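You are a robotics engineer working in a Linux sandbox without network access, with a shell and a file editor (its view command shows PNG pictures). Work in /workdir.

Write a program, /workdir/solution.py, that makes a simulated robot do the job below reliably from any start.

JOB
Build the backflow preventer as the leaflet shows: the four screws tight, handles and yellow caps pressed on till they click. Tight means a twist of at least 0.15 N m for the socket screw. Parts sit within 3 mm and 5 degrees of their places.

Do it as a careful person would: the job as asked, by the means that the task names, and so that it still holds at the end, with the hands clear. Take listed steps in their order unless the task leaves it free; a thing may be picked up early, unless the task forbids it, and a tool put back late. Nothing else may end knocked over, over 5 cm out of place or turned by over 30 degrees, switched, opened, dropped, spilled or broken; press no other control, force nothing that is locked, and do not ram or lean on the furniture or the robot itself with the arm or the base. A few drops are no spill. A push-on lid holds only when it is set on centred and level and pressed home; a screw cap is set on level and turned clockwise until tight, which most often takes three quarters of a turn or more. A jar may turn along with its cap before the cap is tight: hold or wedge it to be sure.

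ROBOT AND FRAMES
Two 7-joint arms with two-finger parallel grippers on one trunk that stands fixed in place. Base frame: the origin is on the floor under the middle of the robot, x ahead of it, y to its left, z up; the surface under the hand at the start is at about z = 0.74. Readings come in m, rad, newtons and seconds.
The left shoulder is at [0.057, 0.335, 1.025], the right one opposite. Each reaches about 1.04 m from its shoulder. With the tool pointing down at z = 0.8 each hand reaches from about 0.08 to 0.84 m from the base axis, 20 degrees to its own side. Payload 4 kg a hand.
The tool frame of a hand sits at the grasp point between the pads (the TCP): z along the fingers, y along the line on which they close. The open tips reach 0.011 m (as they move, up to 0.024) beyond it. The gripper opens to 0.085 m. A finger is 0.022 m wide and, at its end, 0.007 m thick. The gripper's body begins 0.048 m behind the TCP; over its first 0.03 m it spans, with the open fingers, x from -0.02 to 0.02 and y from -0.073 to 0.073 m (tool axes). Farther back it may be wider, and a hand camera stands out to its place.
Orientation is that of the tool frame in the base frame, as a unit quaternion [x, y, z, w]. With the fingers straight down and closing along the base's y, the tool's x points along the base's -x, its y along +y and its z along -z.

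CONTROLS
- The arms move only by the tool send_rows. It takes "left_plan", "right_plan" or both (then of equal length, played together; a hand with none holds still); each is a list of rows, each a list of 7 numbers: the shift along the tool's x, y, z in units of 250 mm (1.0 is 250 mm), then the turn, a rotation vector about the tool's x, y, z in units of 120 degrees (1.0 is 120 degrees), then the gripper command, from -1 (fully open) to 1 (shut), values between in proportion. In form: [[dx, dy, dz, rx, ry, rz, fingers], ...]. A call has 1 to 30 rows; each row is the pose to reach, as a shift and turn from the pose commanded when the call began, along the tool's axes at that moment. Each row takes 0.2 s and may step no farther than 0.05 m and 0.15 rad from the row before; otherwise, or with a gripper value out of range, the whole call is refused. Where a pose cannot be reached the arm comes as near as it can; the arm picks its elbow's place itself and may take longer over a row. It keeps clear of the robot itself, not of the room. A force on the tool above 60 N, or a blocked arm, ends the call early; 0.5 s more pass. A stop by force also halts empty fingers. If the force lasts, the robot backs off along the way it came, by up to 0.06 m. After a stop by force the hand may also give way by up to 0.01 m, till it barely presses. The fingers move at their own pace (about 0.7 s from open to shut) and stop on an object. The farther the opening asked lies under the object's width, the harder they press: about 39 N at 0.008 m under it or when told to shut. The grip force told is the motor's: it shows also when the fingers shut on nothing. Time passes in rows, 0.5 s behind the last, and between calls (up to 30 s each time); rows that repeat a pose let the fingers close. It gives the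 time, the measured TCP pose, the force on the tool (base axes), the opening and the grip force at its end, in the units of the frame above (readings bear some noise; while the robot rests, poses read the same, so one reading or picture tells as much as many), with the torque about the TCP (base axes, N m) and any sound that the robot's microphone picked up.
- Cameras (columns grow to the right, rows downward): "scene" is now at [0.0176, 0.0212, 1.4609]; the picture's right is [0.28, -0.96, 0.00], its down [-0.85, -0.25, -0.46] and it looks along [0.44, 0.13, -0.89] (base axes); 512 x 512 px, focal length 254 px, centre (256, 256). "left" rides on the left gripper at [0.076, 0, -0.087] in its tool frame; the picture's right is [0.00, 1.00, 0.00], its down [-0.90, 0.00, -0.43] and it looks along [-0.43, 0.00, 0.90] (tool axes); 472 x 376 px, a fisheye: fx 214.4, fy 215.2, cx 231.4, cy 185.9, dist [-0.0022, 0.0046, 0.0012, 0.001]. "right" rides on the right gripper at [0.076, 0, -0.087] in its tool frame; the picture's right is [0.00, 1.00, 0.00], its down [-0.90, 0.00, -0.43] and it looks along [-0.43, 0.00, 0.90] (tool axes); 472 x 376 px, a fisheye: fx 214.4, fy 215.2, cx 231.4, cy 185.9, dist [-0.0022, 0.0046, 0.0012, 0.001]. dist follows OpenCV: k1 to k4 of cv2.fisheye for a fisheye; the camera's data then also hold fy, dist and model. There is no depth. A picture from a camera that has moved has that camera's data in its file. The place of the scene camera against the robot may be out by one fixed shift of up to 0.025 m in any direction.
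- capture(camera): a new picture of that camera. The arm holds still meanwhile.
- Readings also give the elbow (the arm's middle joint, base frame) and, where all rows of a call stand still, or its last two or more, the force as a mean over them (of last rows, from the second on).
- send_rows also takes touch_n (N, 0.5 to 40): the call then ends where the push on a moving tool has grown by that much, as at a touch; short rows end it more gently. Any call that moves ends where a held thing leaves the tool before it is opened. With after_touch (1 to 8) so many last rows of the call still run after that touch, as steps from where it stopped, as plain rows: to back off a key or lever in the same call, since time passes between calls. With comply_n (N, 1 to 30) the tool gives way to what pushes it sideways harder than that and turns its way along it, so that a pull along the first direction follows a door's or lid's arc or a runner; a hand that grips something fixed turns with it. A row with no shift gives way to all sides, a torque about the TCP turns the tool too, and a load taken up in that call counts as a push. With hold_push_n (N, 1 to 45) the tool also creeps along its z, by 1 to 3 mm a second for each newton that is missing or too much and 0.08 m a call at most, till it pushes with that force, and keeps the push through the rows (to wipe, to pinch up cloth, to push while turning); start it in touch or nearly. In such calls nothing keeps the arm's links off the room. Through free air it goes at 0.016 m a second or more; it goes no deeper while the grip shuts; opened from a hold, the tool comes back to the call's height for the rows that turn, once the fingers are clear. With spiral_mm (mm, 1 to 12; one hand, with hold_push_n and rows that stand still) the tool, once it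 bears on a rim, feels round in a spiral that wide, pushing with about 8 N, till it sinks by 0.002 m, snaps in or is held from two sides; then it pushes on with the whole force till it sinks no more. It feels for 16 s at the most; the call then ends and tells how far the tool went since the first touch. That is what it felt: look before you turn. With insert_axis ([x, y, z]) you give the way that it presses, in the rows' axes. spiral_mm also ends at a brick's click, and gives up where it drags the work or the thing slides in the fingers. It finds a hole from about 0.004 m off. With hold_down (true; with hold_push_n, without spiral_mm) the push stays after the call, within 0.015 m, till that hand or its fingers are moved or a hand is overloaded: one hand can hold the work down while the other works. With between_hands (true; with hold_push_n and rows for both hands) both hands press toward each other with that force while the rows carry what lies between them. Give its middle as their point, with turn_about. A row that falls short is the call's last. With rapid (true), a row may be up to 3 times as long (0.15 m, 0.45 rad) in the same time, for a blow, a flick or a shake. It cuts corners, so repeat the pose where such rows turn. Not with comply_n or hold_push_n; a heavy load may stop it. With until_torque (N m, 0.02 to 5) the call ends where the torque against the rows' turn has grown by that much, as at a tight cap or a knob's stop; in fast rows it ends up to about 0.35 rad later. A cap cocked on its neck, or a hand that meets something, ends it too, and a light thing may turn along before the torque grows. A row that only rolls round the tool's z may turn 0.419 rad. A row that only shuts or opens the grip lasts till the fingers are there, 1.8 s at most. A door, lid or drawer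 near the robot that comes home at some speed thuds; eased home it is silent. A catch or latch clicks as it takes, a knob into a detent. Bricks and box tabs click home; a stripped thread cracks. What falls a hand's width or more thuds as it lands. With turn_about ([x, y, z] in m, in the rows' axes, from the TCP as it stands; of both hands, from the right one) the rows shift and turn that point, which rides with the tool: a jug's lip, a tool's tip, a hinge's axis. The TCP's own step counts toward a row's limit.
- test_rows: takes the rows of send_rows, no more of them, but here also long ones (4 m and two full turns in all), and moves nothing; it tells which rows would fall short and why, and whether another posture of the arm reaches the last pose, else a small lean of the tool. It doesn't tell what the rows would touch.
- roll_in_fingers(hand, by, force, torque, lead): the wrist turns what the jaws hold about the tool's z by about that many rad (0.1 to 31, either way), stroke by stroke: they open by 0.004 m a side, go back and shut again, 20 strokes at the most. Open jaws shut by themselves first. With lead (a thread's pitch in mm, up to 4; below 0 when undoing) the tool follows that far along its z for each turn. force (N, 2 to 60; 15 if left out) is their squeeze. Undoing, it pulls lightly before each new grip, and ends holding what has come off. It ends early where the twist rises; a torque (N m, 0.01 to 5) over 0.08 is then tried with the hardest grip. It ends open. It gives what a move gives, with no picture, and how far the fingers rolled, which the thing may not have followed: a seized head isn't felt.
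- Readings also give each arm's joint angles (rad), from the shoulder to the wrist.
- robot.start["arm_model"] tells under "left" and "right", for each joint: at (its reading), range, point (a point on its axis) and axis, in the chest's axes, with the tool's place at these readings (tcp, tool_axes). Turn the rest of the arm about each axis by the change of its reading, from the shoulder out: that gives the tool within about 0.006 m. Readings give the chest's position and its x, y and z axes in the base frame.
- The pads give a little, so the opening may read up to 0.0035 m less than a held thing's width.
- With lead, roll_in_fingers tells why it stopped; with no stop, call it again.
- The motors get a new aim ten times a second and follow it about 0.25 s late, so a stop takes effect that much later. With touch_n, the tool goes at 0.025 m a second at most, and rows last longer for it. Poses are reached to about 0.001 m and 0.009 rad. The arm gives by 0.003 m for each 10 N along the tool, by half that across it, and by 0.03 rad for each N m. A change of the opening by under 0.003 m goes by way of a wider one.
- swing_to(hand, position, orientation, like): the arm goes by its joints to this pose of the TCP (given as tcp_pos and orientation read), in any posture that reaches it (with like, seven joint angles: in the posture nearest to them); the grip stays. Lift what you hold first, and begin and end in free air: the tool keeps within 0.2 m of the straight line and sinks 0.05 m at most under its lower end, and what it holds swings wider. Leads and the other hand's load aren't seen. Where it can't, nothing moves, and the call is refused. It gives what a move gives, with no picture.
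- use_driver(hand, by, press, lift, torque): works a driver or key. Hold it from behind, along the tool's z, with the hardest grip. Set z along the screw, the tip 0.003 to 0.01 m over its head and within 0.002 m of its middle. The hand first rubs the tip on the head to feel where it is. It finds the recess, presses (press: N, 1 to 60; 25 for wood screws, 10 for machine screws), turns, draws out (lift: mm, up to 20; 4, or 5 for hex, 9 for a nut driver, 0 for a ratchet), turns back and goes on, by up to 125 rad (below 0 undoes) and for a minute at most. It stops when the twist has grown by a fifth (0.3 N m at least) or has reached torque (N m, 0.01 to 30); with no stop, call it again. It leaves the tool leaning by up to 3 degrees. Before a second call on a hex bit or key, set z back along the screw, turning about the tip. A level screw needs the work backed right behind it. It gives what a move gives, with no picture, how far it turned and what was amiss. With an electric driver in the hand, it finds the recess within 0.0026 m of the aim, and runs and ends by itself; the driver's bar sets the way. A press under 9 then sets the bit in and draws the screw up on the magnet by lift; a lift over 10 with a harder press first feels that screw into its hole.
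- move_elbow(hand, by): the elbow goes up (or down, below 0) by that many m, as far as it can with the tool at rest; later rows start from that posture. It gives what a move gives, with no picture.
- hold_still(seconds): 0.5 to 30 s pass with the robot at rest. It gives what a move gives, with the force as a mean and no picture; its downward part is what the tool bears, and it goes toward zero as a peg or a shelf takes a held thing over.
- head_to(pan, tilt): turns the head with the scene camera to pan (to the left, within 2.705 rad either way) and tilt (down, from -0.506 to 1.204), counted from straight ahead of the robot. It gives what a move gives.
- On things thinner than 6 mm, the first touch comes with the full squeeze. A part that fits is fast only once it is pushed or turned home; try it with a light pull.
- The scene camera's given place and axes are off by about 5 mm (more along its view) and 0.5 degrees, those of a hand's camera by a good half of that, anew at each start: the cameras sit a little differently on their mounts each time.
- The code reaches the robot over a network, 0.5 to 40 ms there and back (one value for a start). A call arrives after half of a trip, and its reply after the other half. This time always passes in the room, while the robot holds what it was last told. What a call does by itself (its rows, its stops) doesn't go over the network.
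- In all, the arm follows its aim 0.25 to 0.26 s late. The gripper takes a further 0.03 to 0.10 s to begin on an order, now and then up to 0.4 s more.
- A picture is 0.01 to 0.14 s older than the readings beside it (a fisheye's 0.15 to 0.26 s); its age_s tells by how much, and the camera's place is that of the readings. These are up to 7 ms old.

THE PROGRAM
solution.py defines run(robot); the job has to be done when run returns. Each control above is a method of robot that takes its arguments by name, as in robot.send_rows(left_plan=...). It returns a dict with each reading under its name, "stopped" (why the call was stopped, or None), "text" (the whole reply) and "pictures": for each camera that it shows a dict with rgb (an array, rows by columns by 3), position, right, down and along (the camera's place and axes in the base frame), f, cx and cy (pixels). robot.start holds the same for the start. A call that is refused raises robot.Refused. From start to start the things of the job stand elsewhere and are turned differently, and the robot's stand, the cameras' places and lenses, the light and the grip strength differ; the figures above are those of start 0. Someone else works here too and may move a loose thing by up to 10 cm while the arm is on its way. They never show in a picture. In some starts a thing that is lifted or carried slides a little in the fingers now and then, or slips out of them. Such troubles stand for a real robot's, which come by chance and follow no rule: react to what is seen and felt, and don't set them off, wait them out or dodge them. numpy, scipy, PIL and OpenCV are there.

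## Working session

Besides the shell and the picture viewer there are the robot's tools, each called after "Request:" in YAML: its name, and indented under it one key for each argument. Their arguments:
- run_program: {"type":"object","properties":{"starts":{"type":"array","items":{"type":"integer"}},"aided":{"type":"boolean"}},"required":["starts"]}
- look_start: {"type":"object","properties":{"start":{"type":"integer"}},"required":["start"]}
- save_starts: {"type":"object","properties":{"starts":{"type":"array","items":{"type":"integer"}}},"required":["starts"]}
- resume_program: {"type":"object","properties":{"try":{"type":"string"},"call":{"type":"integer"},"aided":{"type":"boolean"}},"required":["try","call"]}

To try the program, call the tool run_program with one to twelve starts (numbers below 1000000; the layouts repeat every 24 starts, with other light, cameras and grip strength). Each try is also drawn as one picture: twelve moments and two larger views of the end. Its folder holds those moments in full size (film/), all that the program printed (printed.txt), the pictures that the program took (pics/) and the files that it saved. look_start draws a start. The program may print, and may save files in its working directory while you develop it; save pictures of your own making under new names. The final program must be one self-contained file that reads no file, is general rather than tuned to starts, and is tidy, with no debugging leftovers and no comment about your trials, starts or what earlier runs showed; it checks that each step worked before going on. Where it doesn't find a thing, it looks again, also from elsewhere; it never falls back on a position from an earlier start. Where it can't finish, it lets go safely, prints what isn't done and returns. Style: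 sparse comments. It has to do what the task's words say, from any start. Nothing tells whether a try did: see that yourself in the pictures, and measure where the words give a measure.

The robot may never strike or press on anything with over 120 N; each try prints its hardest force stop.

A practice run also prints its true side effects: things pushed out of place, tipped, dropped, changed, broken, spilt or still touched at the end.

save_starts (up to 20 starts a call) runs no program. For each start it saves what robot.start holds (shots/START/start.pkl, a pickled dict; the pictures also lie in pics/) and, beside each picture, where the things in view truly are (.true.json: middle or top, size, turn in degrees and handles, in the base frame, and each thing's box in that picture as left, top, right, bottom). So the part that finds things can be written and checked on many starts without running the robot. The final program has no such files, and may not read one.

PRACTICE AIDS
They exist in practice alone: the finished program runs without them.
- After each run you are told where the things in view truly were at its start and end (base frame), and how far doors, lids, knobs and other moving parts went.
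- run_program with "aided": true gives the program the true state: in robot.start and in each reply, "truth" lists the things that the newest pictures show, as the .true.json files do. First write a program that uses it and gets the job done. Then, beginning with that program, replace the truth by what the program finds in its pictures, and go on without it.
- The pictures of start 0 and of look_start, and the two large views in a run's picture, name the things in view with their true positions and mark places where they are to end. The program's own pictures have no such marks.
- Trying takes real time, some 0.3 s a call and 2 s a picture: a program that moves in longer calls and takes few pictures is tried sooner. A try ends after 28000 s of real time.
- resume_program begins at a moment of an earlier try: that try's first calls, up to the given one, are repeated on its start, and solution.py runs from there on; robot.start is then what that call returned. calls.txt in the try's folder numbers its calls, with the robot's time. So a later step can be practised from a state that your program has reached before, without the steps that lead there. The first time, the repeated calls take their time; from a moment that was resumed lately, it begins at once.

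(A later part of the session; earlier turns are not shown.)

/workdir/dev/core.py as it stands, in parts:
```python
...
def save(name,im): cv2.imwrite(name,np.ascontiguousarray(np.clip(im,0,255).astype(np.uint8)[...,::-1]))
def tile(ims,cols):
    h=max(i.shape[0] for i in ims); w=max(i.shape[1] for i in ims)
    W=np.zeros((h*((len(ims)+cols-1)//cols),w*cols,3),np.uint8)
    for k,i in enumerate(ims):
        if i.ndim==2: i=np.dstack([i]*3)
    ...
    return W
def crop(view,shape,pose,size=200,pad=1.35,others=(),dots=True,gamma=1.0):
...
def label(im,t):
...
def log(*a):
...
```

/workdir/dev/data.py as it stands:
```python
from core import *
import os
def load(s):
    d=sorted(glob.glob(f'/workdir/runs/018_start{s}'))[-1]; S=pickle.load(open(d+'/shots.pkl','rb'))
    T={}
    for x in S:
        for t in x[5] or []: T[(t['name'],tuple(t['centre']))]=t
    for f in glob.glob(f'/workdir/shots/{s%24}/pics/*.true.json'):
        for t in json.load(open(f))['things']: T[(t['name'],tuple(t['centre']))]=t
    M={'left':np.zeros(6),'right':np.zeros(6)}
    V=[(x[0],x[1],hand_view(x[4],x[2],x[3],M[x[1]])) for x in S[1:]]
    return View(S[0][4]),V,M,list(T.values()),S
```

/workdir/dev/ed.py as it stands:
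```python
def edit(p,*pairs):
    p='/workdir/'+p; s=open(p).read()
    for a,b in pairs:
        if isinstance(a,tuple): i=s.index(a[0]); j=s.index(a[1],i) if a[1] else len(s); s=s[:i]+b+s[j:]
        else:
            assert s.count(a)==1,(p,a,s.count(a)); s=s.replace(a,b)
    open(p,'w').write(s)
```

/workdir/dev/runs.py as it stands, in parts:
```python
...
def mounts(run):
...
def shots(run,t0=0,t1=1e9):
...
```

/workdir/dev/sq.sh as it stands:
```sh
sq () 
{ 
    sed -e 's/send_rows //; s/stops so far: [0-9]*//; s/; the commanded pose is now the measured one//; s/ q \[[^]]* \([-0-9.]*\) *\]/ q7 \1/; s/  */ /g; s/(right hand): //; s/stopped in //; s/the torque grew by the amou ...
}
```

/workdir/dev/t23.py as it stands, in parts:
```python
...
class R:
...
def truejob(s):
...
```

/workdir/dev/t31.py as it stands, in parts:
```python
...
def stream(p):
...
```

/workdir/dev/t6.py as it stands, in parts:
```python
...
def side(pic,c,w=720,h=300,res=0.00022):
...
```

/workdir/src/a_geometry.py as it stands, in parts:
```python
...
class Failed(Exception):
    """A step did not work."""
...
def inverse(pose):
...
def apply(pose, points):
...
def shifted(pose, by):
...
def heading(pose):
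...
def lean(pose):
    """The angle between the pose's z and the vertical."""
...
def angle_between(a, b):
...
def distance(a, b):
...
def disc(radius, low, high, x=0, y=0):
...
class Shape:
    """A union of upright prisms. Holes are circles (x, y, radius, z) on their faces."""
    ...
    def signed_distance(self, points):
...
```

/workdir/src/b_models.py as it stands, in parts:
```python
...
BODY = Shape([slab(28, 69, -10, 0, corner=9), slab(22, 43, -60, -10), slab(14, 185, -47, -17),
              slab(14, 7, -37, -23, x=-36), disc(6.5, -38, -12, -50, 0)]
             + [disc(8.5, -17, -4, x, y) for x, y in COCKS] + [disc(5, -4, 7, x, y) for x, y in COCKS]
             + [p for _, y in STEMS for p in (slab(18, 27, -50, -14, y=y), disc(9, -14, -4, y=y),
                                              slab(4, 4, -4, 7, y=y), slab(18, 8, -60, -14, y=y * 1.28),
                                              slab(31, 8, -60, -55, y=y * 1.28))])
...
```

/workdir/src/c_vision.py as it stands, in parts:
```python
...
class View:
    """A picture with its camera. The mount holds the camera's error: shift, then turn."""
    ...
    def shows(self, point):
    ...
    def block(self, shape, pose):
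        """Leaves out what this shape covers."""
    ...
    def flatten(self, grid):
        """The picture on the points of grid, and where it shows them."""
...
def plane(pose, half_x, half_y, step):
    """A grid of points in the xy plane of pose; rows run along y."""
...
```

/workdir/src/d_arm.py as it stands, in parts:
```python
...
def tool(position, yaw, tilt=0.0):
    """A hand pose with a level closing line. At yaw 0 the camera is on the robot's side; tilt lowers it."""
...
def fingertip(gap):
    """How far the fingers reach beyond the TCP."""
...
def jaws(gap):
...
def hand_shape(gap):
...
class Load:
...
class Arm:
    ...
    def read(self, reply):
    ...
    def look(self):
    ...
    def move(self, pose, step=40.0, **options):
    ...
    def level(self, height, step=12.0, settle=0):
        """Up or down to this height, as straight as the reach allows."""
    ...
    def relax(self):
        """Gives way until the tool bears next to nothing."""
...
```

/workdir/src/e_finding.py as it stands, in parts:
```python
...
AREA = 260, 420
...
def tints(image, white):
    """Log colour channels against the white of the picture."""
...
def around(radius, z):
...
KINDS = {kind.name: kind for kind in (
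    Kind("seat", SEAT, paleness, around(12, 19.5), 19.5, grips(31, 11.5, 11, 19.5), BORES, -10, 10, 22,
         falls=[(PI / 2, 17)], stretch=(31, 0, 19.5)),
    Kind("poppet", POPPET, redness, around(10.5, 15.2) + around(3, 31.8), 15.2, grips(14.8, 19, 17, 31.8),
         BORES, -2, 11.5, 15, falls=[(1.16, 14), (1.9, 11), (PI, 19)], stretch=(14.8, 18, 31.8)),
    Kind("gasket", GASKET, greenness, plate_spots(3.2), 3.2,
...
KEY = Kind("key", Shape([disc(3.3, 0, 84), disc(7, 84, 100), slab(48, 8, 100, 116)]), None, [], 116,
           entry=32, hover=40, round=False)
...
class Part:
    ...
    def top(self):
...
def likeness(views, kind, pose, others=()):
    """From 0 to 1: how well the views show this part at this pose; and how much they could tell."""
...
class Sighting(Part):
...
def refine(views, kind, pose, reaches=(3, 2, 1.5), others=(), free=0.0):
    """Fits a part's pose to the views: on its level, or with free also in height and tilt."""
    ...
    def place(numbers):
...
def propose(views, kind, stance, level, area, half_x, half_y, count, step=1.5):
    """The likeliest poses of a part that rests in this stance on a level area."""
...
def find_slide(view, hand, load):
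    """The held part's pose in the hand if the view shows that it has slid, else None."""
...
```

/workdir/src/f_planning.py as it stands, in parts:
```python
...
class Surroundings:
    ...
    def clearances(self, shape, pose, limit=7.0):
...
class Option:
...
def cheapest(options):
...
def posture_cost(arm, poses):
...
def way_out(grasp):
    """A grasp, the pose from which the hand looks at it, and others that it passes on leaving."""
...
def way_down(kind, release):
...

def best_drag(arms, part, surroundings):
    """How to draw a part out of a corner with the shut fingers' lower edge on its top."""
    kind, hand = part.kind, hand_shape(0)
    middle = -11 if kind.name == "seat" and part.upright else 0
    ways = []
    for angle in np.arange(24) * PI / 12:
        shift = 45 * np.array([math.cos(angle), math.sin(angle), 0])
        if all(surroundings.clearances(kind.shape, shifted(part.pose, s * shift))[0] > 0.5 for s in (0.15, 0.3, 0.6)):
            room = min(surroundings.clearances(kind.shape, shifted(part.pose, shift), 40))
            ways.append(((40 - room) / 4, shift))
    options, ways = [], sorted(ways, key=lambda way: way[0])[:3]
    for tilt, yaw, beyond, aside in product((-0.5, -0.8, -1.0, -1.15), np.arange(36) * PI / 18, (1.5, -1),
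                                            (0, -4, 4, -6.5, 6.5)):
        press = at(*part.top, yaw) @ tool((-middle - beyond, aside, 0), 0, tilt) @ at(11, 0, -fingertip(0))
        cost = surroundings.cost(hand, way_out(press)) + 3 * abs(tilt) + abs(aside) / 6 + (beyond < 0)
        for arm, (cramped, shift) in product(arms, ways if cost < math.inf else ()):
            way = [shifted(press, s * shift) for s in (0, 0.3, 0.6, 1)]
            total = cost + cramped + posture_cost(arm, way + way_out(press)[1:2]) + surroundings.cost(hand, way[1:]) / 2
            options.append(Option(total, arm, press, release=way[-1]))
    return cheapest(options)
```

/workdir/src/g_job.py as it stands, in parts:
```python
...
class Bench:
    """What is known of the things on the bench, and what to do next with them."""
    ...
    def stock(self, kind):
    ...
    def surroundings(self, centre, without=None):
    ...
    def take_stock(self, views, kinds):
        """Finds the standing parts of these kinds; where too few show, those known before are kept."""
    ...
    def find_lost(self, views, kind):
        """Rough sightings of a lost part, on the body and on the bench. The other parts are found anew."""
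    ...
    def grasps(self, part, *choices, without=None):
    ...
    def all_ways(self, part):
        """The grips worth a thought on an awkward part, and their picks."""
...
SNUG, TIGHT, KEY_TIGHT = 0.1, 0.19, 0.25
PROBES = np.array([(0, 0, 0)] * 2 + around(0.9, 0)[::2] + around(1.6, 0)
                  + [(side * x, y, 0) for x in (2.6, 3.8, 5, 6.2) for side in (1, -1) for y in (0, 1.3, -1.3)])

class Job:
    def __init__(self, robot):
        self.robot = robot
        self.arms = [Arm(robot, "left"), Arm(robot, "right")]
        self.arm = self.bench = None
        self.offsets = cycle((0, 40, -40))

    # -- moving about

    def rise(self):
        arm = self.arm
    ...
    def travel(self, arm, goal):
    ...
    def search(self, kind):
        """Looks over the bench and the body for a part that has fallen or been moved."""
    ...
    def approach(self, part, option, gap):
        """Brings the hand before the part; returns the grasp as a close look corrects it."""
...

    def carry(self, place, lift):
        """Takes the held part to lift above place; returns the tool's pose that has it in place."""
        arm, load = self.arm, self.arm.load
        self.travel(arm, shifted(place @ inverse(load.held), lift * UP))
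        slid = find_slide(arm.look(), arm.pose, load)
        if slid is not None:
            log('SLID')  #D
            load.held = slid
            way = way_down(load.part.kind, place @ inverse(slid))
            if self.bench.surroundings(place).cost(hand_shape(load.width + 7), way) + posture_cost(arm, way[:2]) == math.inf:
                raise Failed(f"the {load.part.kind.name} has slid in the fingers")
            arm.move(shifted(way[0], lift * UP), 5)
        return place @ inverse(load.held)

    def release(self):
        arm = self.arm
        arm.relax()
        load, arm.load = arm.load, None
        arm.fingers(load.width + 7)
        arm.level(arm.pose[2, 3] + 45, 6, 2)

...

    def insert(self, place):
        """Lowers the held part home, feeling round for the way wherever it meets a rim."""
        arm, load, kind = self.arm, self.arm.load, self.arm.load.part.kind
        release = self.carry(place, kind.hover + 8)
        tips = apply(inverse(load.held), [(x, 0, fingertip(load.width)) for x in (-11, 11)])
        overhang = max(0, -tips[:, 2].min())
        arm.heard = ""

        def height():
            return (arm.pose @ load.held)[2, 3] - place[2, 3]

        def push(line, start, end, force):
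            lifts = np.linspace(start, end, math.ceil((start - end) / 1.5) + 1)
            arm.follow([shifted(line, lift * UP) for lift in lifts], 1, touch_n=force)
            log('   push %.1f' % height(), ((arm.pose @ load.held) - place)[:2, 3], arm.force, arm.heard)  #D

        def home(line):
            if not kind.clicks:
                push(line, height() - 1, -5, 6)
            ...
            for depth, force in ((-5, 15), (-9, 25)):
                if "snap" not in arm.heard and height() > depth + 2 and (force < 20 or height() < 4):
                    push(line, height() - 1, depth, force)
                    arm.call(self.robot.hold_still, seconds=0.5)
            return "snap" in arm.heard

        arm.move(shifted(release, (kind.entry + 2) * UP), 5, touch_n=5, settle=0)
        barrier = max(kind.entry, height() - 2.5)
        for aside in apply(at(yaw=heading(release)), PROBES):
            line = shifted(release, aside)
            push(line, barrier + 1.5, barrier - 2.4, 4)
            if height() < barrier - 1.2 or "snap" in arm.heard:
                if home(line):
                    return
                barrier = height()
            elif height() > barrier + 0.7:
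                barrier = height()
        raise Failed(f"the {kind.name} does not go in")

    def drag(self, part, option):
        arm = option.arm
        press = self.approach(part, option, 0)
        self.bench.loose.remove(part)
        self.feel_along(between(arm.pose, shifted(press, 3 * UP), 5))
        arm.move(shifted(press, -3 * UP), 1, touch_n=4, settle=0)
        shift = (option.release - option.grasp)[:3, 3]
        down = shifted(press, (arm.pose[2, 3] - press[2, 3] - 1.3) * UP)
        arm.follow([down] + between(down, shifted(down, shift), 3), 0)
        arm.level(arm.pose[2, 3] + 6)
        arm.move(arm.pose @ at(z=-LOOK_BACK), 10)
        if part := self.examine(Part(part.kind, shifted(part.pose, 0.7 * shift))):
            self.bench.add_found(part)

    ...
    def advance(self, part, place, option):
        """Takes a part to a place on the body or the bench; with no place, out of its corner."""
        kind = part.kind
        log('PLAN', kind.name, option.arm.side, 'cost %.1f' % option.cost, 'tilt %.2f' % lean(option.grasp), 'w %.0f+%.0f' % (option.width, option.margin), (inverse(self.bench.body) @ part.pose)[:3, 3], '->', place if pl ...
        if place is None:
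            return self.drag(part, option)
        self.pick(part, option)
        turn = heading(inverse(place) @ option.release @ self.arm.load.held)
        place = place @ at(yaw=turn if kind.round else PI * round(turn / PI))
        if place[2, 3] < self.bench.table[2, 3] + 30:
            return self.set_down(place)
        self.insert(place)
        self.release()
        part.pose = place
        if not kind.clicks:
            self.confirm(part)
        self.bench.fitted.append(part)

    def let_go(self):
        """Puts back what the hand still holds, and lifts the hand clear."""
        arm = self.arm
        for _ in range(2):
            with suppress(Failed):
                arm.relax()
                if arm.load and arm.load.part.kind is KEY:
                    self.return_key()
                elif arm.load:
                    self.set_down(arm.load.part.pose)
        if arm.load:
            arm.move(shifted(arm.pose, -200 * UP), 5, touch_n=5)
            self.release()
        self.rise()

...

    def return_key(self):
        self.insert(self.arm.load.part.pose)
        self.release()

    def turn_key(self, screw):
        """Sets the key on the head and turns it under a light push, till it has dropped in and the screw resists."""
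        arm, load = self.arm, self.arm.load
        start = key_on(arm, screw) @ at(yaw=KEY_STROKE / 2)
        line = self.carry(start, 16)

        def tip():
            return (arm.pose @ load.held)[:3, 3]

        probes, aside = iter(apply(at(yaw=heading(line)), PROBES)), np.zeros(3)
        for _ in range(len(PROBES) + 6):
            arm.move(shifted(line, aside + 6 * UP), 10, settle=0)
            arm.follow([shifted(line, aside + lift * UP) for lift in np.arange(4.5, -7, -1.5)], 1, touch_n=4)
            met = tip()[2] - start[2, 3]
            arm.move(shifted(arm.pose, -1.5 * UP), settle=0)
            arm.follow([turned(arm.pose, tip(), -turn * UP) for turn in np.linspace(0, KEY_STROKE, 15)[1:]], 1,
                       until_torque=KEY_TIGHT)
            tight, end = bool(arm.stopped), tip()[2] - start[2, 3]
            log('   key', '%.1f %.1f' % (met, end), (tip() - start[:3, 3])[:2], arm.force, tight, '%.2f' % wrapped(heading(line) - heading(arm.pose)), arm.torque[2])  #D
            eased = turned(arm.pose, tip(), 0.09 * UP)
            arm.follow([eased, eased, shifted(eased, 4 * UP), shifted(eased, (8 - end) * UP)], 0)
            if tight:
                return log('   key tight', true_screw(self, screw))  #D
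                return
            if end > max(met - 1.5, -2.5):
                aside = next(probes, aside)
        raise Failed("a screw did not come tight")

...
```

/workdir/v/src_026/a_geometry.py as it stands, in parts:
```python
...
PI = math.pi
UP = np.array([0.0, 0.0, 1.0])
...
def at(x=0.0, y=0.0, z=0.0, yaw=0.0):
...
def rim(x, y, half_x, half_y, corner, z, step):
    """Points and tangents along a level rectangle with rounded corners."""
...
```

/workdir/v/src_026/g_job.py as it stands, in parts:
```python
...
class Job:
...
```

```bash
cd /workdir && . dev/sq.sh; awk '/PLAN cap.*None/{c++} c>=1' runs/026_start33/log.txt | sq | head -24; cat > dev/u9.py <<'E'
from t23 import *
for s in (2,9,8,10):
    J=truejob(s)
    for p in J.loose:
        q=inverse(J.body)@p.pose; d=BODY.signed_distance(apply(q,p.kind.points)).min()
        if d<14 and p.kind.name in('cap','handle'):
            g=J.grasps(p,p.kind.grips,(14,7)); r=sorted(g.items(),key=lambda kv:kv[1].cost)[:3]
            print(s,p.kind.name,q[:2,3].round(1),'%.0f'%np.degrees(heading(q)),'d %.1f'%d,[(k[0].side[0],'%.1f'%o.cost,o.grasp is not None and '%.2f'%lean(o.grasp)) for k,o in r], J.body[:2,3],'%.0f'%np.degrees(heading(J.body)))
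E
export OMP_NUM_THREADS=1 OPENBLAS_NUM_THREADS=1; timeout 550 python3 dev/u9.py
```

```text
1261.5 #606 PLAN cap left cost 33.7 tilt 1.00 w 0+0 [-35.78 -15.45 -60. ] -> None
1291.5 #607 . r 3 [594.5 30.1 914.4] gap 22.9 grip 0.0 F [-0.2, -0.2, -0.2] T [-0.04, -0.07, 0.0] q7 0.96 
1295.8 #608 . r 19 [ 397.1 -581.2 1002.1] gap 22.9 grip 0.1 F [0.0, 0.0, 0.4] T [-0.04, 0.0, 0.0] q7 0.21 
1300.8 #609 . l 18 [508.4 -89.9 913.9] gap 0.0 grip 26.3 F [0.6, -0.1, -0.9] T [-0.02, -0.01, 0.0] q7 -1.93 
1302.6 #610 . move_elbow l 0 {'by': 0.04046455769562203} [508.5 -90.3 914.1] gap 0.0 grip 26.5 F [-0.2, 0.9, 0.8] T [0.01, 0.01, 0.01] q7 -2.21 
1305.6 #611 . l 12 [505.1 -92.4 805.6] gap 0.0 grip 26.5 F [-1.3, -0.1, -0.7] T [0.0, -0.01, -0.02] q7 -2.49 
1305.6 #612 . capture left
1305.6 #612 close look 0.68 [-0.89 -0.33] -0.0
1308.5 #613 . l 10 {'touch_n': 5} [544.6 -85.2 779.5] gap 0.0 grip 25.8 F [0.7, 0.1, 0.2] T [-0.01, -0.02, 0.01] q7 -2.51 
1310.0 #614 . l 5 {'touch_n': 4} [544.2 -85. 778. ] gap 0.0 grip 26.6 F [0.6, 0.4, 3.8] T [0.03, -0.07, -0.01] q7 
1314.5 #615 . l 16 [ 505.7 -106.7 774.8] gap 0.0 grip 26.3 F [0.4, -0.5, 0.9] T [-0.03, -0.01, 0.03] q7 -2.48 
1315.3 #616 . l 1 [ 505.5 -107.5 781.3] gap 0.0 grip 26.4 F [-0.8, -0.5, -1.0] T [0.0, -0.02, -0.02] q7 -2.47 
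1317.4 #617 . l 8 [ 464.4 -113.7 807.8] gap 0.0 grip 26.7 F [0.1, 0.4, -0.1] T [0.02, 0.0, 0.03] q7 -2.44 
1317.4 #618 . capture left
1317.4 #618 dragged 0.33 [-38.97 -22.5 0. ] [-8.39 6.13]
1317.4 #618 TROUBLE no hand can take a cap to its place
1345.4 #619 . l 6 [ 465.6 -114.1 913.8] gap 0.0 grip 26.1 F [0.6, 0.3, 0.3] T [0.04, -0.04, 0.03] q7 -2.21 
1345.4 #619 TROUBLE no hand can take a cap to its place
1345.4 #619 TROUBLE no hand can take a cap to its place
1345.4 #619 TROUBLE no hand can take a cap to its place
1345.4 #619 GAVE UP no hand can take a cap to its place
1380.1 #620 . l 20 [ 395. 581. 1001.1] gap 0.0 grip 26.0 F [0.8, 0.0, -0.4] T [0.01, 0.02, -0.05] q7 0.04 
2 cap [-38.9  21.7] -0 d 9.0 [('l', 'inf', False), ('r', 'inf', False), ('l', 'inf', False)] [744.9   -9.73] 0
9 cap [-36.1 -15.2] 0 d 6.2 [('l', 'inf', False), ('r', 'inf', False), ('l', 'inf', False)] [595.09 -59.82] 0
8 cap [-45.  -21.9] -0 d 10.2 [('l', '8.0', '0.75'), ('l', '9.0', '0.60'), ('l', '9.9', '0.60')] [545.01  39.88] -0
10 handle [-29.9  87.8] 17 d 5.0 [('l', 'inf', False), ('r', 'inf', False), ('l', 'inf', False)] [494.9   40.17] -0
10 handle [-42.8 -98.2] -94 d -0.4 [('r', '0.8', '0.60'), ('r', '0.8', '0.60'), ('l', '0.8', '0.60')] [494.9   40.17] -0
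```

```bash
cd /workdir && . dev/sq.sh; awk '/PLAN handle.*None/{c++} c>=1' runs/026_start34/log.txt | sq | head -16 | cut -c1-150; cat > dev/u8.py <<'E'
from runs import *
b,V=shots('026_start33',1300,1320)
ims=[crop(v,Shape([disc(30,0,30)]),b@at(-40,-15,-60),420,1.0,dots=False) for v in V]
b,V=shots('026_start33',0,110)
ims+=[crop(v,Shape([disc(30,0,30)]),b@at(-40,-15,-60),420,1.0,dots=False) for v in V if v.shows(apply(b,(-40,-15,-45)))][:10]
save('v/a.png',tile(ims,4))
E
export OMP_NUM_THREADS=1 OPENBLAS_NUM_THREADS=1; timeout 550 python3 dev/u8.py
```

```text
 505.7 #294 PLAN handle right cost 26.5 tilt 1.00 w 0+0 [-29.61 88.08 -60. ] -> None
 523.0 #295 . l 3 [495.9 -85.2 916.4] gap 25.8 grip 0.1 F [0.8, -1.2, 1.1] T [0.02, -0.01, 0.04] q7 0.95 
 527.5 #296 . l 20 [403.4 577.3 999.3] gap 25.8 grip 0.1 F [0.1, 0.2, -0.1] T [0.02, 0.01, -0.01] q7 0.19 
 532.3 #297 . r 20 [421.9 154.2 916.8] gap 0.1 grip 23.9 F [0.5, -0.4, -0.6] T [0.02, 0.04, -0.01] q7 -1.99 
 535.0 #298 . r 11 [418.3 159.6 804.9] gap 0.1 grip 23.4 F [-0.4, 0.7, 0.3] T [-0.01, 0.04, -0.01] q7 -2.11 
 535.0 #299 . capture right
 535.0 #299 close look 0.62 [-0.06 0.27] 0.7
 537.9 #300 . r 10 {'touch_n': 5} [452.1 132.4 783.2] gap 0.1 grip 23.3 F [-0.5, -0.1, -0.1] T [-0.01, -0.02, 0.03] q7 -2.13 
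 539.5 #301 . r 6 {'touch_n': 4} [451.8 131.8 780.9] gap 0.1 grip 22.9 F [1.6, -0.5, 1.2] T [-0.01, 0.0, -0.01] q7 -2.13 row 5 the force on the tool c
 543.2 #302 . r 16 [419.4 163.4 781.1] gap 0.1 grip 21.7 F [0.3, -1.0, 3.1] T [-0.02, -0.1, 0.03] q7 -2.12 
 543.9 #303 . r 1 [419. 163.6 785.2] gap 0.1 grip 23.5 F [-0.3, 0.8, 0.6] T [0.01, 0.01, 0.02] q7 -2.11 
 545.8 #304 . r 7 [387.4 189.8 812.1] gap 0.1 grip 23.4 F [-0.3, 0.3, 0.3] T [0.02, -0.01, 0.01] q7 -2.08 
 545.8 #305 . capture right
 545.8 #305 dragged 0.49 [-31.82 31.82 0. ] [-31.41 31.23]
 545.8 #305 PLAN handle right cost 4.0 tilt 0.15 w 18+14 [-61.08 119.57 -60. ] -> [ 0. 130. -3.]
 551.3 #306 . r 6 [389.7 189.1 915.9] gap 32.0 grip 0.2 F [0.1, -0.1, 0.4] T [0.03, 0.05, -0.01] q7 -1.96 
```

View /workdir/v/a.png

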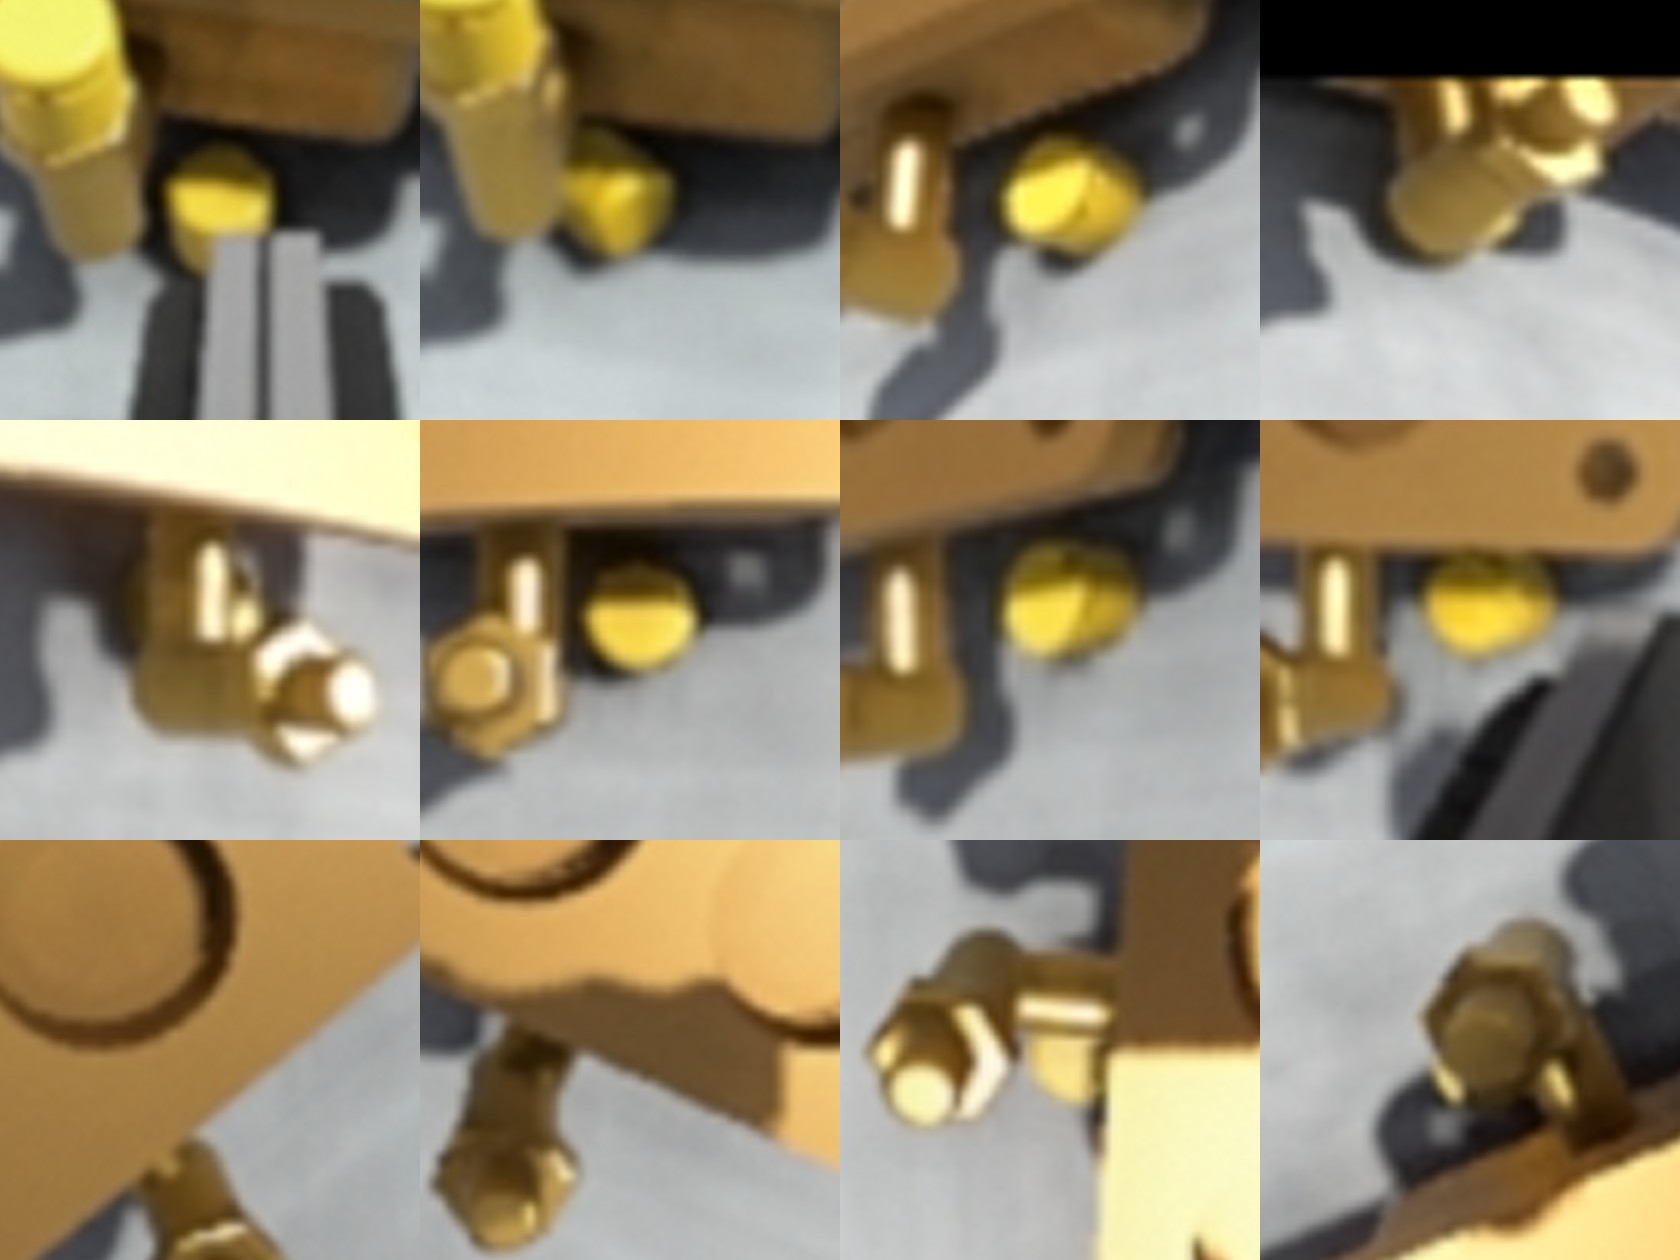

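```bash
cd /workdir && python3 - <<'E'
import sys; sys.path.insert(0,'dev')
from ed import edit
edit('src/f_planning.py',(('def best_drag(',None),'''def best_drag(arms, part, surroundings):
    """How to draw a part out of a corner with a fingertip's lower edge on its top, far enough back not to tip it."""
    shape, radius = part.kind.shape, part.kind.shape.prisms[0, 2]
    bore = max([r for _, _, r, z in shape.holes if z and r > 5], default=-1)
    ways = []
    for angle in np.arange(24) * PI / 12:
        shift = 33 * np.array([math.cos(angle), math.sin(angle), 0])
        if all(surroundings.clearances(shape, shifted(part.pose, s * shift))[0] > 0.5 for s in (0.2, 0.4, 0.7)):
            ways.append(((30 - min(surroundings.clearances(shape, shifted(part.pose, shift), 30))) / 6, shift))
    costs, shifts = zip(*sorted(ways, key=lambda way: way[0])[:8]) if ways else ((), np.zeros((0, 3)))
    offsets, trials = np.linspace(-0.7, 0.7, 5) * radius, []
    for side, yaw, x, y in product((0, -1, 1), np.arange(24) * PI / 12, offsets, offsets):
        edge = apply(at(yaw=yaw), [(x, y + along, 0) for along in np.linspace(-1, 1, 15) * (3 if side else 6.5)])
        edge = edge[(bore + 1 < np.linalg.norm(edge, axis=1)) & (np.linalg.norm(edge, axis=1) < radius - 1)]
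        if len(edge) >= 5:
            behind = -edge @ np.transpose(shifts) / 33
            footing = (behind + np.sqrt(radius ** 2 + behind ** 2 - (edge ** 2).sum(1)[:, None])).max(0)
            risks = costs + 2 * np.maximum(0.75 * (part.top[2] - surroundings.table) - footing, 0)
            trials += [(risks[k] + 3 * tilt + abs(side), tilt, side, at(*part.top, yaw) @ at(x, y), shifts[k])
                       for k in np.argsort(risks)[:2] for tilt in (0.5, 0.8, 0.97, 1.12)]
    best = Option()
    for risk, tilt, side, spot, shift in sorted(trials, key=lambda trial: trial[0]):
        if risk > best.cost:
            break
        gap = 64 * abs(side)
        press = spot @ tool((0, side * (gap / 2 + 3.5), 0), 0, -tilt) @ at(11, 0, -fingertip(gap))
        way = [shifted(press, s * shift) for s in (0, 0.3, 0.6, 1)]
        cost = risk + surroundings.cost(hand_shape(gap), way + way_out(press)[1:])
        if cost < best.cost:
            best = cheapest([best] + [Option(cost + posture_cost(arm, way + way_out(press)[1:2]), arm, press, gap,
                                             release=way[-1]) for arm in arms])
    return best
'''))
edit('src/g_job.py',('press = self.approach(part, option, 0)','press = self.approach(part, option, option.width)'))
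E
cat > dev/u9.py <<'E'
from t23 import *
for s,nm,y in ((2,'cap',21),(9,'cap',-15),(10,'handle',88),(8,'cap',-22)):
    J=truejob(s); J.fitted.append(Part(KINDS['cover'],J.body@at(z=3)))
    p=min(J.stock(KINDS[nm]),key=lambda p:np.linalg.norm((inverse(J.body)@p.pose)[:2,3]-(-36,y)))
    J.loose=[q for q in J.loose if q.kind.name in('cap','handle')]
    t0=time.time(); o=best_drag(J.arms,p,J.surroundings(p.pose,p)); g=inverse(J.body)@o.grasp
    ed=apply(g,[(-11,s_*(o.width/2+d),fingertip(o.width)) for s_ in(-1,1) for d in (0,7)])-apply(inverse(J.body),p.top)
    print(s,'%.1f'%o.cost,o.arm.side,'gap',o.width,'tilt %.2f'%lean(g),'dir',g[:3,2],'shift',(o.release-o.grasp)[:2,3],'edge',ed[:,:2].ravel(),'%.0fs'%(time.time()-t0))
    p.pose=shifted(p.pose,(o.release-o.grasp)[:3,3]); print('   then',cheapest(J.all_ways(p)[1].values()).cost)
E
export OMP_NUM_THREADS=1 OPENBLAS_NUM_THREADS=1; timeout 550 python3 dev/u9.py
```

```text
2 8.5 left gap 64 tilt 0.80 dir [ 0.72 -0.   -0.7 ] shift [ 0. 33.] edge [ -2.56  -8.61  -2.56  -1.61  -2.58 -72.61  -2.59 -79.61] 43s
   then 0.03289693341561501
9 16.1 left gap 64 tilt 0.80 dir [ 0.72 -0.   -0.7 ] shift [-16.5  -28.58] edge [ 0.01 70.05  0.01 77.05  0.    6.05 -0.   -0.94] 41s
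   then 0.22493255356869177
10 8.0 right gap 0 tilt 0.97 dir [ 0.58 -0.58 -0.57] shift [-28.58  16.5 ] edge [  0.01  -8.91   4.95  -3.96   0.01  -8.91  -4.94 -13.86] 28s
   then 0.1827911470337158
8 5.1 right gap 64 tilt 0.50 dir [ 0.48  0.   -0.88] shift [-16.5  -28.58] edge [-0.09 72.61 -0.1  79.61 -0.01  8.61 -0.    1.61] 22s
   then 0.03760802030799439
```

```bash
cd /workdir && cat > dev/u10.py <<'E'
from runs import *
import core
from t23 import R
def bench(run,t):
    b,ms=mounts(run); st=next(stream(f'runs/{run}/calls.pkl'))[2]
    B=Bench(Job(R(st)).arms,b,b@at(100,0,-60))
    L=open(f'runs/{run}/log.txt').read().split('\n'); cur=None
    for l in L:
        if not l.strip() or float(l.split()[0])>t: continue
        m=re.search(r'PLAN (\w+) .* -> \[(.*)\]',l)
        if m: cur=Part(KINDS[m.group(1)],b@at(*map(float,m.group(2).split())))
        if 'inspect' in l: B.fitted.append(cur)
    return B
if __name__=='__main__':
  for run,t0,t1,k in (('026_start23',1150,1240,'handle'),('026_start16',400,500,'screw'),('026_start17',0,0,'cap'))[:2]:
    b,V=shots(run,t0,t1); print(run,[int(v.t) for v in V]); V=[v for v in V if v.gap>80][:8]
    B=bench(run,t0); K=KINDS[k]
    import copy
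    B.take_stock(copy.deepcopy(V),[K]); B.loose=[p for p in B.loose if p.score>0.4]; print(' standing',[(p.pose[:2,3],round(p.score,2)) for p in B.loose])
    t=time.time(); F=B.find_lost(V,K); print('%.0fs'%(time.time()-t),len(B.loose))
    for p in F[:6]: print('   %.2f %.2f'%(p.score,p.rank),p.middle,p.pose[:3,2])
E
cat > dev/u11.py <<'E'
from core import *
import core
D=pickle.load(open('v/inhand.pkl','rb'))
def mk(d):
    v=View(dict(right=d['given'][:3,0],down=d['given'][:3,1],along=d['given'][:3,2],position=d['given'][:3,3]/1000,rgb=d['rgb'],f=d['focal'][0],fy=d['focal'][1],cx=d['centre'][0],cy=d['centre'][1],dist=d['fisheye'],model='fisheye'),d['mount'])
    return v.block(Shape(jaws(d['gap'])),d['tool'])
if __name__=='__main__':
  out=[]; t0=time.time()
  for s,t,k,w,h,d in D:
    if w is None: continue
    v=mk(d); r=find_slide(v,d['tool'],Load(Part(KINDS[k],h),h,w)); best,wo,st,_=core.SLIDE
    out.append((s,t,k,best,wo,st,r is not None))
    if wo-st>0.03: print(s,t,k,best*(1,1,57.3),'%.2f %.2f'%(wo,st),r is not None,flush=True)
  print(len(out),time.time()-t0); pickle.dump(out,open('v/slide0.pkl','wb'))
  for k in KINDS: print(k,np.percentile([o[5] for o in out if o[2]==k],[0,10,50,100]),np.percentile([o[4]-o[5] for o in out if o[2]==k],[50,90,100]))
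E
export OMP_NUM_THREADS=1 OPENBLAS_NUM_THREADS=1; (timeout 550 python3 dev/u10.py > v/o1.txt 2>&1 & timeout 550 python3 dev/u11.py > v/o2.txt 2>&1; wait); cat v/o1.txt v/o2.txt
```

```text
026_start23 [1157, 1162, 1164, 1166, 1168, 1169, 1172, 1173, 1176, 1216, 1224, 1226, 1228, 1230, 1232, 1234, 1235, 1238]
 standing []
46s 4
   0.56 2.94 [582.59 258.21 805.79] [-0.01 -0.02  1.  ]
   0.48 2.51 [456.24 148.24 747.67] [ 0.76 -0.64 -0.13]
026_start16 [402, 407, 416, 426, 430, 432, 434, 436, 438, 440, 442, 446, 478, 480, 482, 484, 486, 488, 490, 492]
 standing []
35s 6
   0.66 2.95 [662.08 198.19 816.49] [ 0.03 -0.02  1.  ]
   0.39 1.81 [506.66 302.64 745.37] [-0.98 -0.03 -0.19]
   0.35 1.54 [498.33 349.24 744.78] [-0.99 -0.15 -0.08]
   0.35 1.46 [624.63  82.56 801.52] [0.2  0.06 0.98]
   0.33 1.81 [633.36 182.05 838.6 ] [-1.    0.05  0.02]
   0.32 1.03 [778.02  88.93 755.84] [-0.16  0.01  0.99]
12 215.9 poppet [-0.15 -0.42 -4.82] 0.57 0.52 False
12 243.3 poppet [-2.69  2.61 -5.28] 0.74 0.67 False
13 214.9 poppet [-3.37  3.8  -4.15] 0.76 0.71 False
13 306.6 poppet [-2.72  2.82 -4.03] 0.73 0.67 False
13 417.9 screw [-0.96 -0.48 -0.53] 0.47 0.41 False
13 514.6 screw [ -4.4    2.84 -22.84] 0.47 0.35 True
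15 211.8 poppet [-1.84  2.15 -3.05] 0.54 0.48 False
15 241.5 poppet [-0.2  -0.05 -7.93] 0.59 0.55 False
15 1783.1 cap [-0.77 -1.16  1.41] 0.53 0.45 True
17 258.9 poppet [-2.95  2.72 -6.3 ] 0.60 0.55 False
17 1545.1 cap [-5.12  5.09 15.87] 0.62 0.53 True
19 211.1 poppet [-1.24  0.98 -3.46] 0.64 0.58 False
19 239.1 poppet [-0.03 -0.3  -6.34] 0.57 0.53 False
19 1141.4 cap [  2.75   2.15 -28.36] 0.50 0.43 False
21 146.5 seat [-1.54  3.44 -3.91] 0.53 0.48 False
21 275.7 gasket [-0.62  0.98 -0.01] 0.73 0.69 False
21 1204.9 cap [ -4.2   -2.83 -30.55] 0.62 0.56 False
21 1275.8 cap [ -3.58  -2.06 -29.3 ] 0.62 0.52 True
21 1373.6 cap [ 1.51  0.74 -8.56] 0.58 0.38 True
23 182.2 seat [ -0.74   3.52 -18.74] 0.48 0.34 True
23 232.0 poppet [-1.06 -0.46 -6.55] 0.64 0.57 False
23 262.8 poppet [ -0.07   0.18 -15.9 ] 0.48 0.43 False
23 1106.1 handle [0.27 0.06 6.41] 0.49 0.44 False
23 1281.0 cap [-1.53 -0.8  -9.57] 0.40 0.33 False
23 1361.5 cap [ 1.09  0.68 -3.42] 0.61 0.50 True
24 1093.9 handle [-0.75 -1.5  -3.92] 0.43 0.40 False
24 1267.8 cap [ -0.54  -0.87 -22.82] 0.34 0.31 False
24 1339.7 cap [  1.99   1.43 -20.7 ] 0.43 0.32 True
26 177.3 seat [ -3.02   3.65 -10.94] 0.50 0.47 False
26 280.7 seat [ 3.14 -1.47 -6.59] 0.56 0.43 True
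26 380.7 gasket [-2.7   3.52 -0.05] 0.67 0.52 True
26 557.1 screw [  3.64   2.61 -10.11] 0.40 0.37 False
33 243.5 poppet [-0.26 -0.16 -5.52] 0.52 0.49 False
34 175.3 seat [-1.37 -2.86 -4.46] 0.43 0.09 True
34 351.4 screw [0.1  0.15 8.44] 0.41 0.36 False
34 682.8 cap [ 0.38  0.34 -4.19] 0.41 0.38 False
181 130.27857542037964
seat [0.09 0.43 0.55 0.83] [0.01 0.11 0.35]
poppet [0.43 0.49 0.58 0.8 ] [0.03 0.06 0.07]
gasket [0.52 0.61 0.73 0.79] [0.01 0.03 0.15]
cover [0.58 0.63 0.67 0.72] [0.   0.01 0.01]
screw [0.34 0.39 0.5  0.76] [-0.    0.01  0.12]
handle [0.34 0.39 0.54 0.63] [-0.    0.01  0.05]
cap [0.31 0.36 0.47 0.67] [0.01 0.1  0.2 ]
```

```bash
cd /workdir && python3 - <<'E'
import sys; sys.path.insert(0,'dev')
from ed import edit
edit('src/g_job.py',
(('    def carry(self, place, lift):','    def release(self):'),'''    def carry(self, place, lift, doubt=False):
        """Takes the held part to lift above place; returns the tool's pose that has it in place."""
        arm, load = self.arm, self.arm.load
        self.travel(arm, shifted(place @ inverse(load.held), lift * UP))
        slid = find_slide(arm.look(), arm.pose, load) if doubt or load.part.kind is KEY else None
        if slid is not None:
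            log('SLID')  #D
            load.held = slid
            way = way_down(load.part.kind, place @ inverse(slid))
            cost = self.bench.surroundings(place).cost(hand_shape(load.width + 7), way) + posture_cost(arm, way[:2])
            if cost == math.inf:
                raise Failed(f"the {load.part.kind.name} has slid in the fingers")
            arm.move(shifted(way[0], lift * UP), 5)
        return place @ inverse(load.held)

'''),
('''    def insert(self, place):
        """Lowers the held part home, feeling round for the way wherever it meets a rim."""
        arm, load, kind = self.arm, self.arm.load, self.arm.load.part.kind
        release = self.carry(place, kind.hover + 8)
''','''    def insert(self, place):
        kind = self.arm.load.part.kind
        if not any(self.probe(place, self.carry(place, kind.hover + 8, doubt), probes)
                   for doubt, probes in ((False, NEAR), (True, NEAR + FAR))):
            raise Failed(f"the {kind.name} does not go in")
        self.release()

    def probe(self, place, release, probes):
        """Lowers the held part, feeling round for the way wherever it meets a rim; tells whether it got home."""
        arm, load, kind = self.arm, self.arm.load, self.arm.load.part.kind
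'''),
('''        for aside in apply(at(yaw=heading(release)), PROBES):''','''        for aside in apply(at(yaw=heading(release)), probes):'''),
('''                if home(line):
                    return
                barrier = height()
            elif height() > barrier + 0.7:
                barrier = height()
        raise Failed(f"the {kind.name} does not go in")
''','''                if home(line):
                    return True
                barrier = height()
            elif height() > barrier + 0.7:
                barrier = height()
        arm.relax()
        arm.level(arm.pose[2, 3] + kind.hover + 8 - height(), 4)
        return False
'''),
('''        self.insert(place)
        self.release()
        part.pose = place''','''        self.insert(place)
        part.pose = place'''),
('''    def return_key(self):
        self.insert(self.arm.load.part.pose)
        self.release()

''',''),
('''                    self.return_key()
                elif''','''                    self.insert(arm.load.part.pose)
                elif'''),
('''            self.return_key()
''','''            self.insert(self.arm.load.part.pose)
'''),
(('PROBES = np.array','\n\nclass Job'),'''NEAR = [(0, 0, 0)] * 2 + around(0.9, 0)[::2] + around(1.6, 0)
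FAR = [(side * x, y, 0) for x in (2.6, 3.8, 5, 6.2) for side in (1, -1) for y in (0, 1.3, -1.3)]
'''),
('''heading(line)), PROBES)), np.zeros(3)
        for _ in range(len(PROBES) + 6):''','''heading(line)), NEAR + FAR)), np.zeros(3)
        for _ in range(30):'''))
E
sed -i "s/(('026_start23',1150,1240,'handle'),('026_start16',400,500,'screw'),('026_start17',0,0,'cap'))\[:2\]/(('026_start16',430,447,'screw'),('026_start16',477,495,'screw'))/" dev/u10.py
export OMP_NUM_THREADS=1 OPENBLAS_NUM_THREADS=1; timeout 550 python3 dev/u10.py; cat > dev/u8.py <<'E'
from runs import *
b,V=shots('026_start16',430,495)
save('v/a.png',tile([label(crop(v,Shape([disc(35,0,1)]),at(543,50,745),240,1.0,dots=False),'%.0f'%v.t) for v in V if v.shows(np.array([543,50,745.]))],6))
E
python3 dev/u8.py
```

```text
026_start16 [430, 432, 434, 436, 438, 440, 442, 446]
 standing []
57s 6
   0.39 1.81 [506.66 302.64 745.37] [-0.98 -0.03 -0.19]
   0.35 1.54 [498.33 349.24 744.78] [-0.99 -0.15 -0.08]
   0.35 1.46 [624.63  82.56 801.52] [0.2  0.06 0.98]
   0.33 1.81 [633.36 182.05 838.6 ] [-1.    0.05  0.02]
   0.32 1.03 [778.02  88.93 755.84] [-0.16  0.01  0.99]
   0.30 1.54 [631.2  -26.68 803.42] [-1.    0.02  0.03]
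026_start16 [478, 480, 482, 484, 486, 488, 490, 492]
 standing []
55s 6
   0.33 1.37 [738.59 237.16 747.74] [-0.16  0.99  0.  ]
   0.32 1.38 [634.46  84.35 803.86] [-0.45 -0.08  0.89]
   0.30 1.53 [632.3  315.98 801.57] [-0.09  0.   -1.  ]
   0.29 1.34 [508.2  348.02 746.26] [ 0.96  0.27 -0.1 ]
   0.27 1.39 [635.06 282.71 807.22] [-0.97 -0.24 -0.03]
   0.27 1.14 [490.85 395.15 742.4 ] [-0.98 -0.11 -0.18]
```

View /workdir/v/a.png

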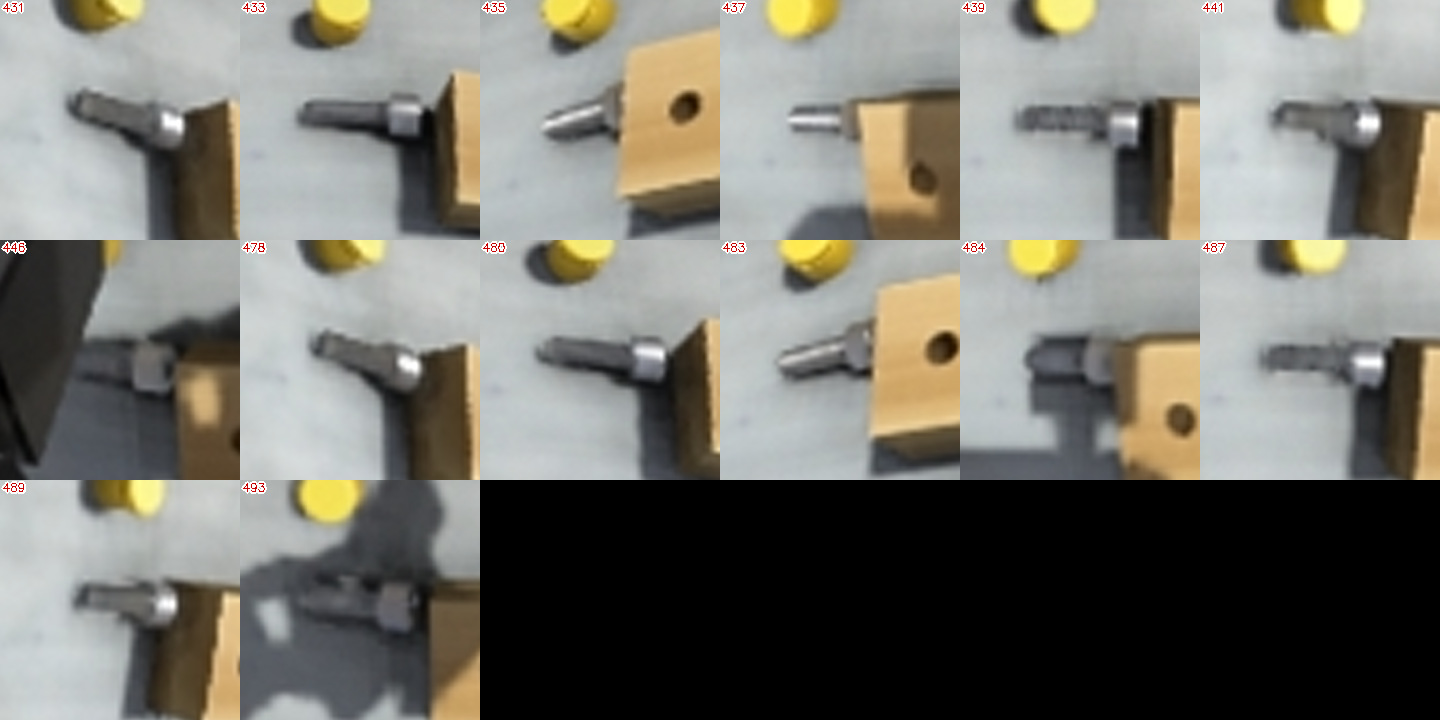

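```bash
cd /workdir && cat > dev/u12.py <<'E'
from u10 import *
run='026_start16'; b,V0=shots(run,0,100); b,V=shots(run,430,447); B=bench(run,430); K=KINDS['screw']
for col in (paleness,greyness):
    K.colour=col
    P=propose(V,K,*K.stances[1],at(543,50,740),30,30,2)
    for p in P:
        r=refine(V,K,p,(4,3,2,1.5),(),0.2); print(col.__name__,'%.2f %.2f'%(likeness(V,K,p)[0],r.score),r.middle,r.pose[:3,2])
ims=[]
for v in V[:8]:
    r=min(V0[:8],key=lambda r:distance(r.tool,v.tool)); print('%.1f %.3f'%(distance(r.tool,v.tool),angle_between(r.tool,v.tool)),v.white,r.white)
    g=plane(B.area,*AREA,1.5); a,sa=v.flatten(g); c,sc=r.flatten(g)
    d=np.abs(np.array(tints(ndimage.gaussian_filter(a,(1,1,0)),v.white))-np.array(tints(ndimage.gaussian_filter(c,(1,1,0)),r.white))).max(0)*sa*sc
    ims.append((d*400).T[::-1,::-1].T)
save('v/a.png',tile(ims[:6],6)[::1,::1])
E
export OMP_NUM_THREADS=1 OPENBLAS_NUM_THREADS=1; timeout 550 python3 dev/u12.py
```

```text
paleness 0.35 0.48 [543.47  49.89 745.21] [-0.01 -0.98  0.22]
paleness 0.09 0.13 [544.63  49.56 743.74] [ 0.    0.99 -0.15]
paleness 0.07 0.29 [543.54  57.96 742.64] [ 0.01 -0.98  0.21]
paleness 0.07 0.21 [543.76  57.56 740.24] [ 0.05  1.   -0.08]
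greyness 0.35 0.48 [543.47  49.89 745.21] [-0.01 -0.98  0.22]
greyness 0.09 0.13 [544.63  49.56 743.74] [ 0.    0.99 -0.15]
greyness 0.07 0.29 [543.54  57.96 742.64] [ 0.01 -0.98  0.21]
greyness 0.07 0.21 [543.76  57.56 740.24] [ 0.05  1.   -0.08]
71.6 0.011 [180. 183. 180.] [162. 165. 154.]
70.1 0.005 [177. 180. 179.] [190. 194. 189.]
67.0 0.004 [176. 178. 175.] [187. 190. 186.]
71.3 0.013 [183. 187. 185.] [181. 185. 182.]
72.9 0.004 [179. 183. 180.] [177. 181. 175.]
72.3 0.015 [184. 187. 181.] [156. 159. 150.]
71.6 0.009 [126. 123. 120.] [119. 115. 111.]
64.3 0.355 [142. 141. 140.] [181. 185. 182.]
```

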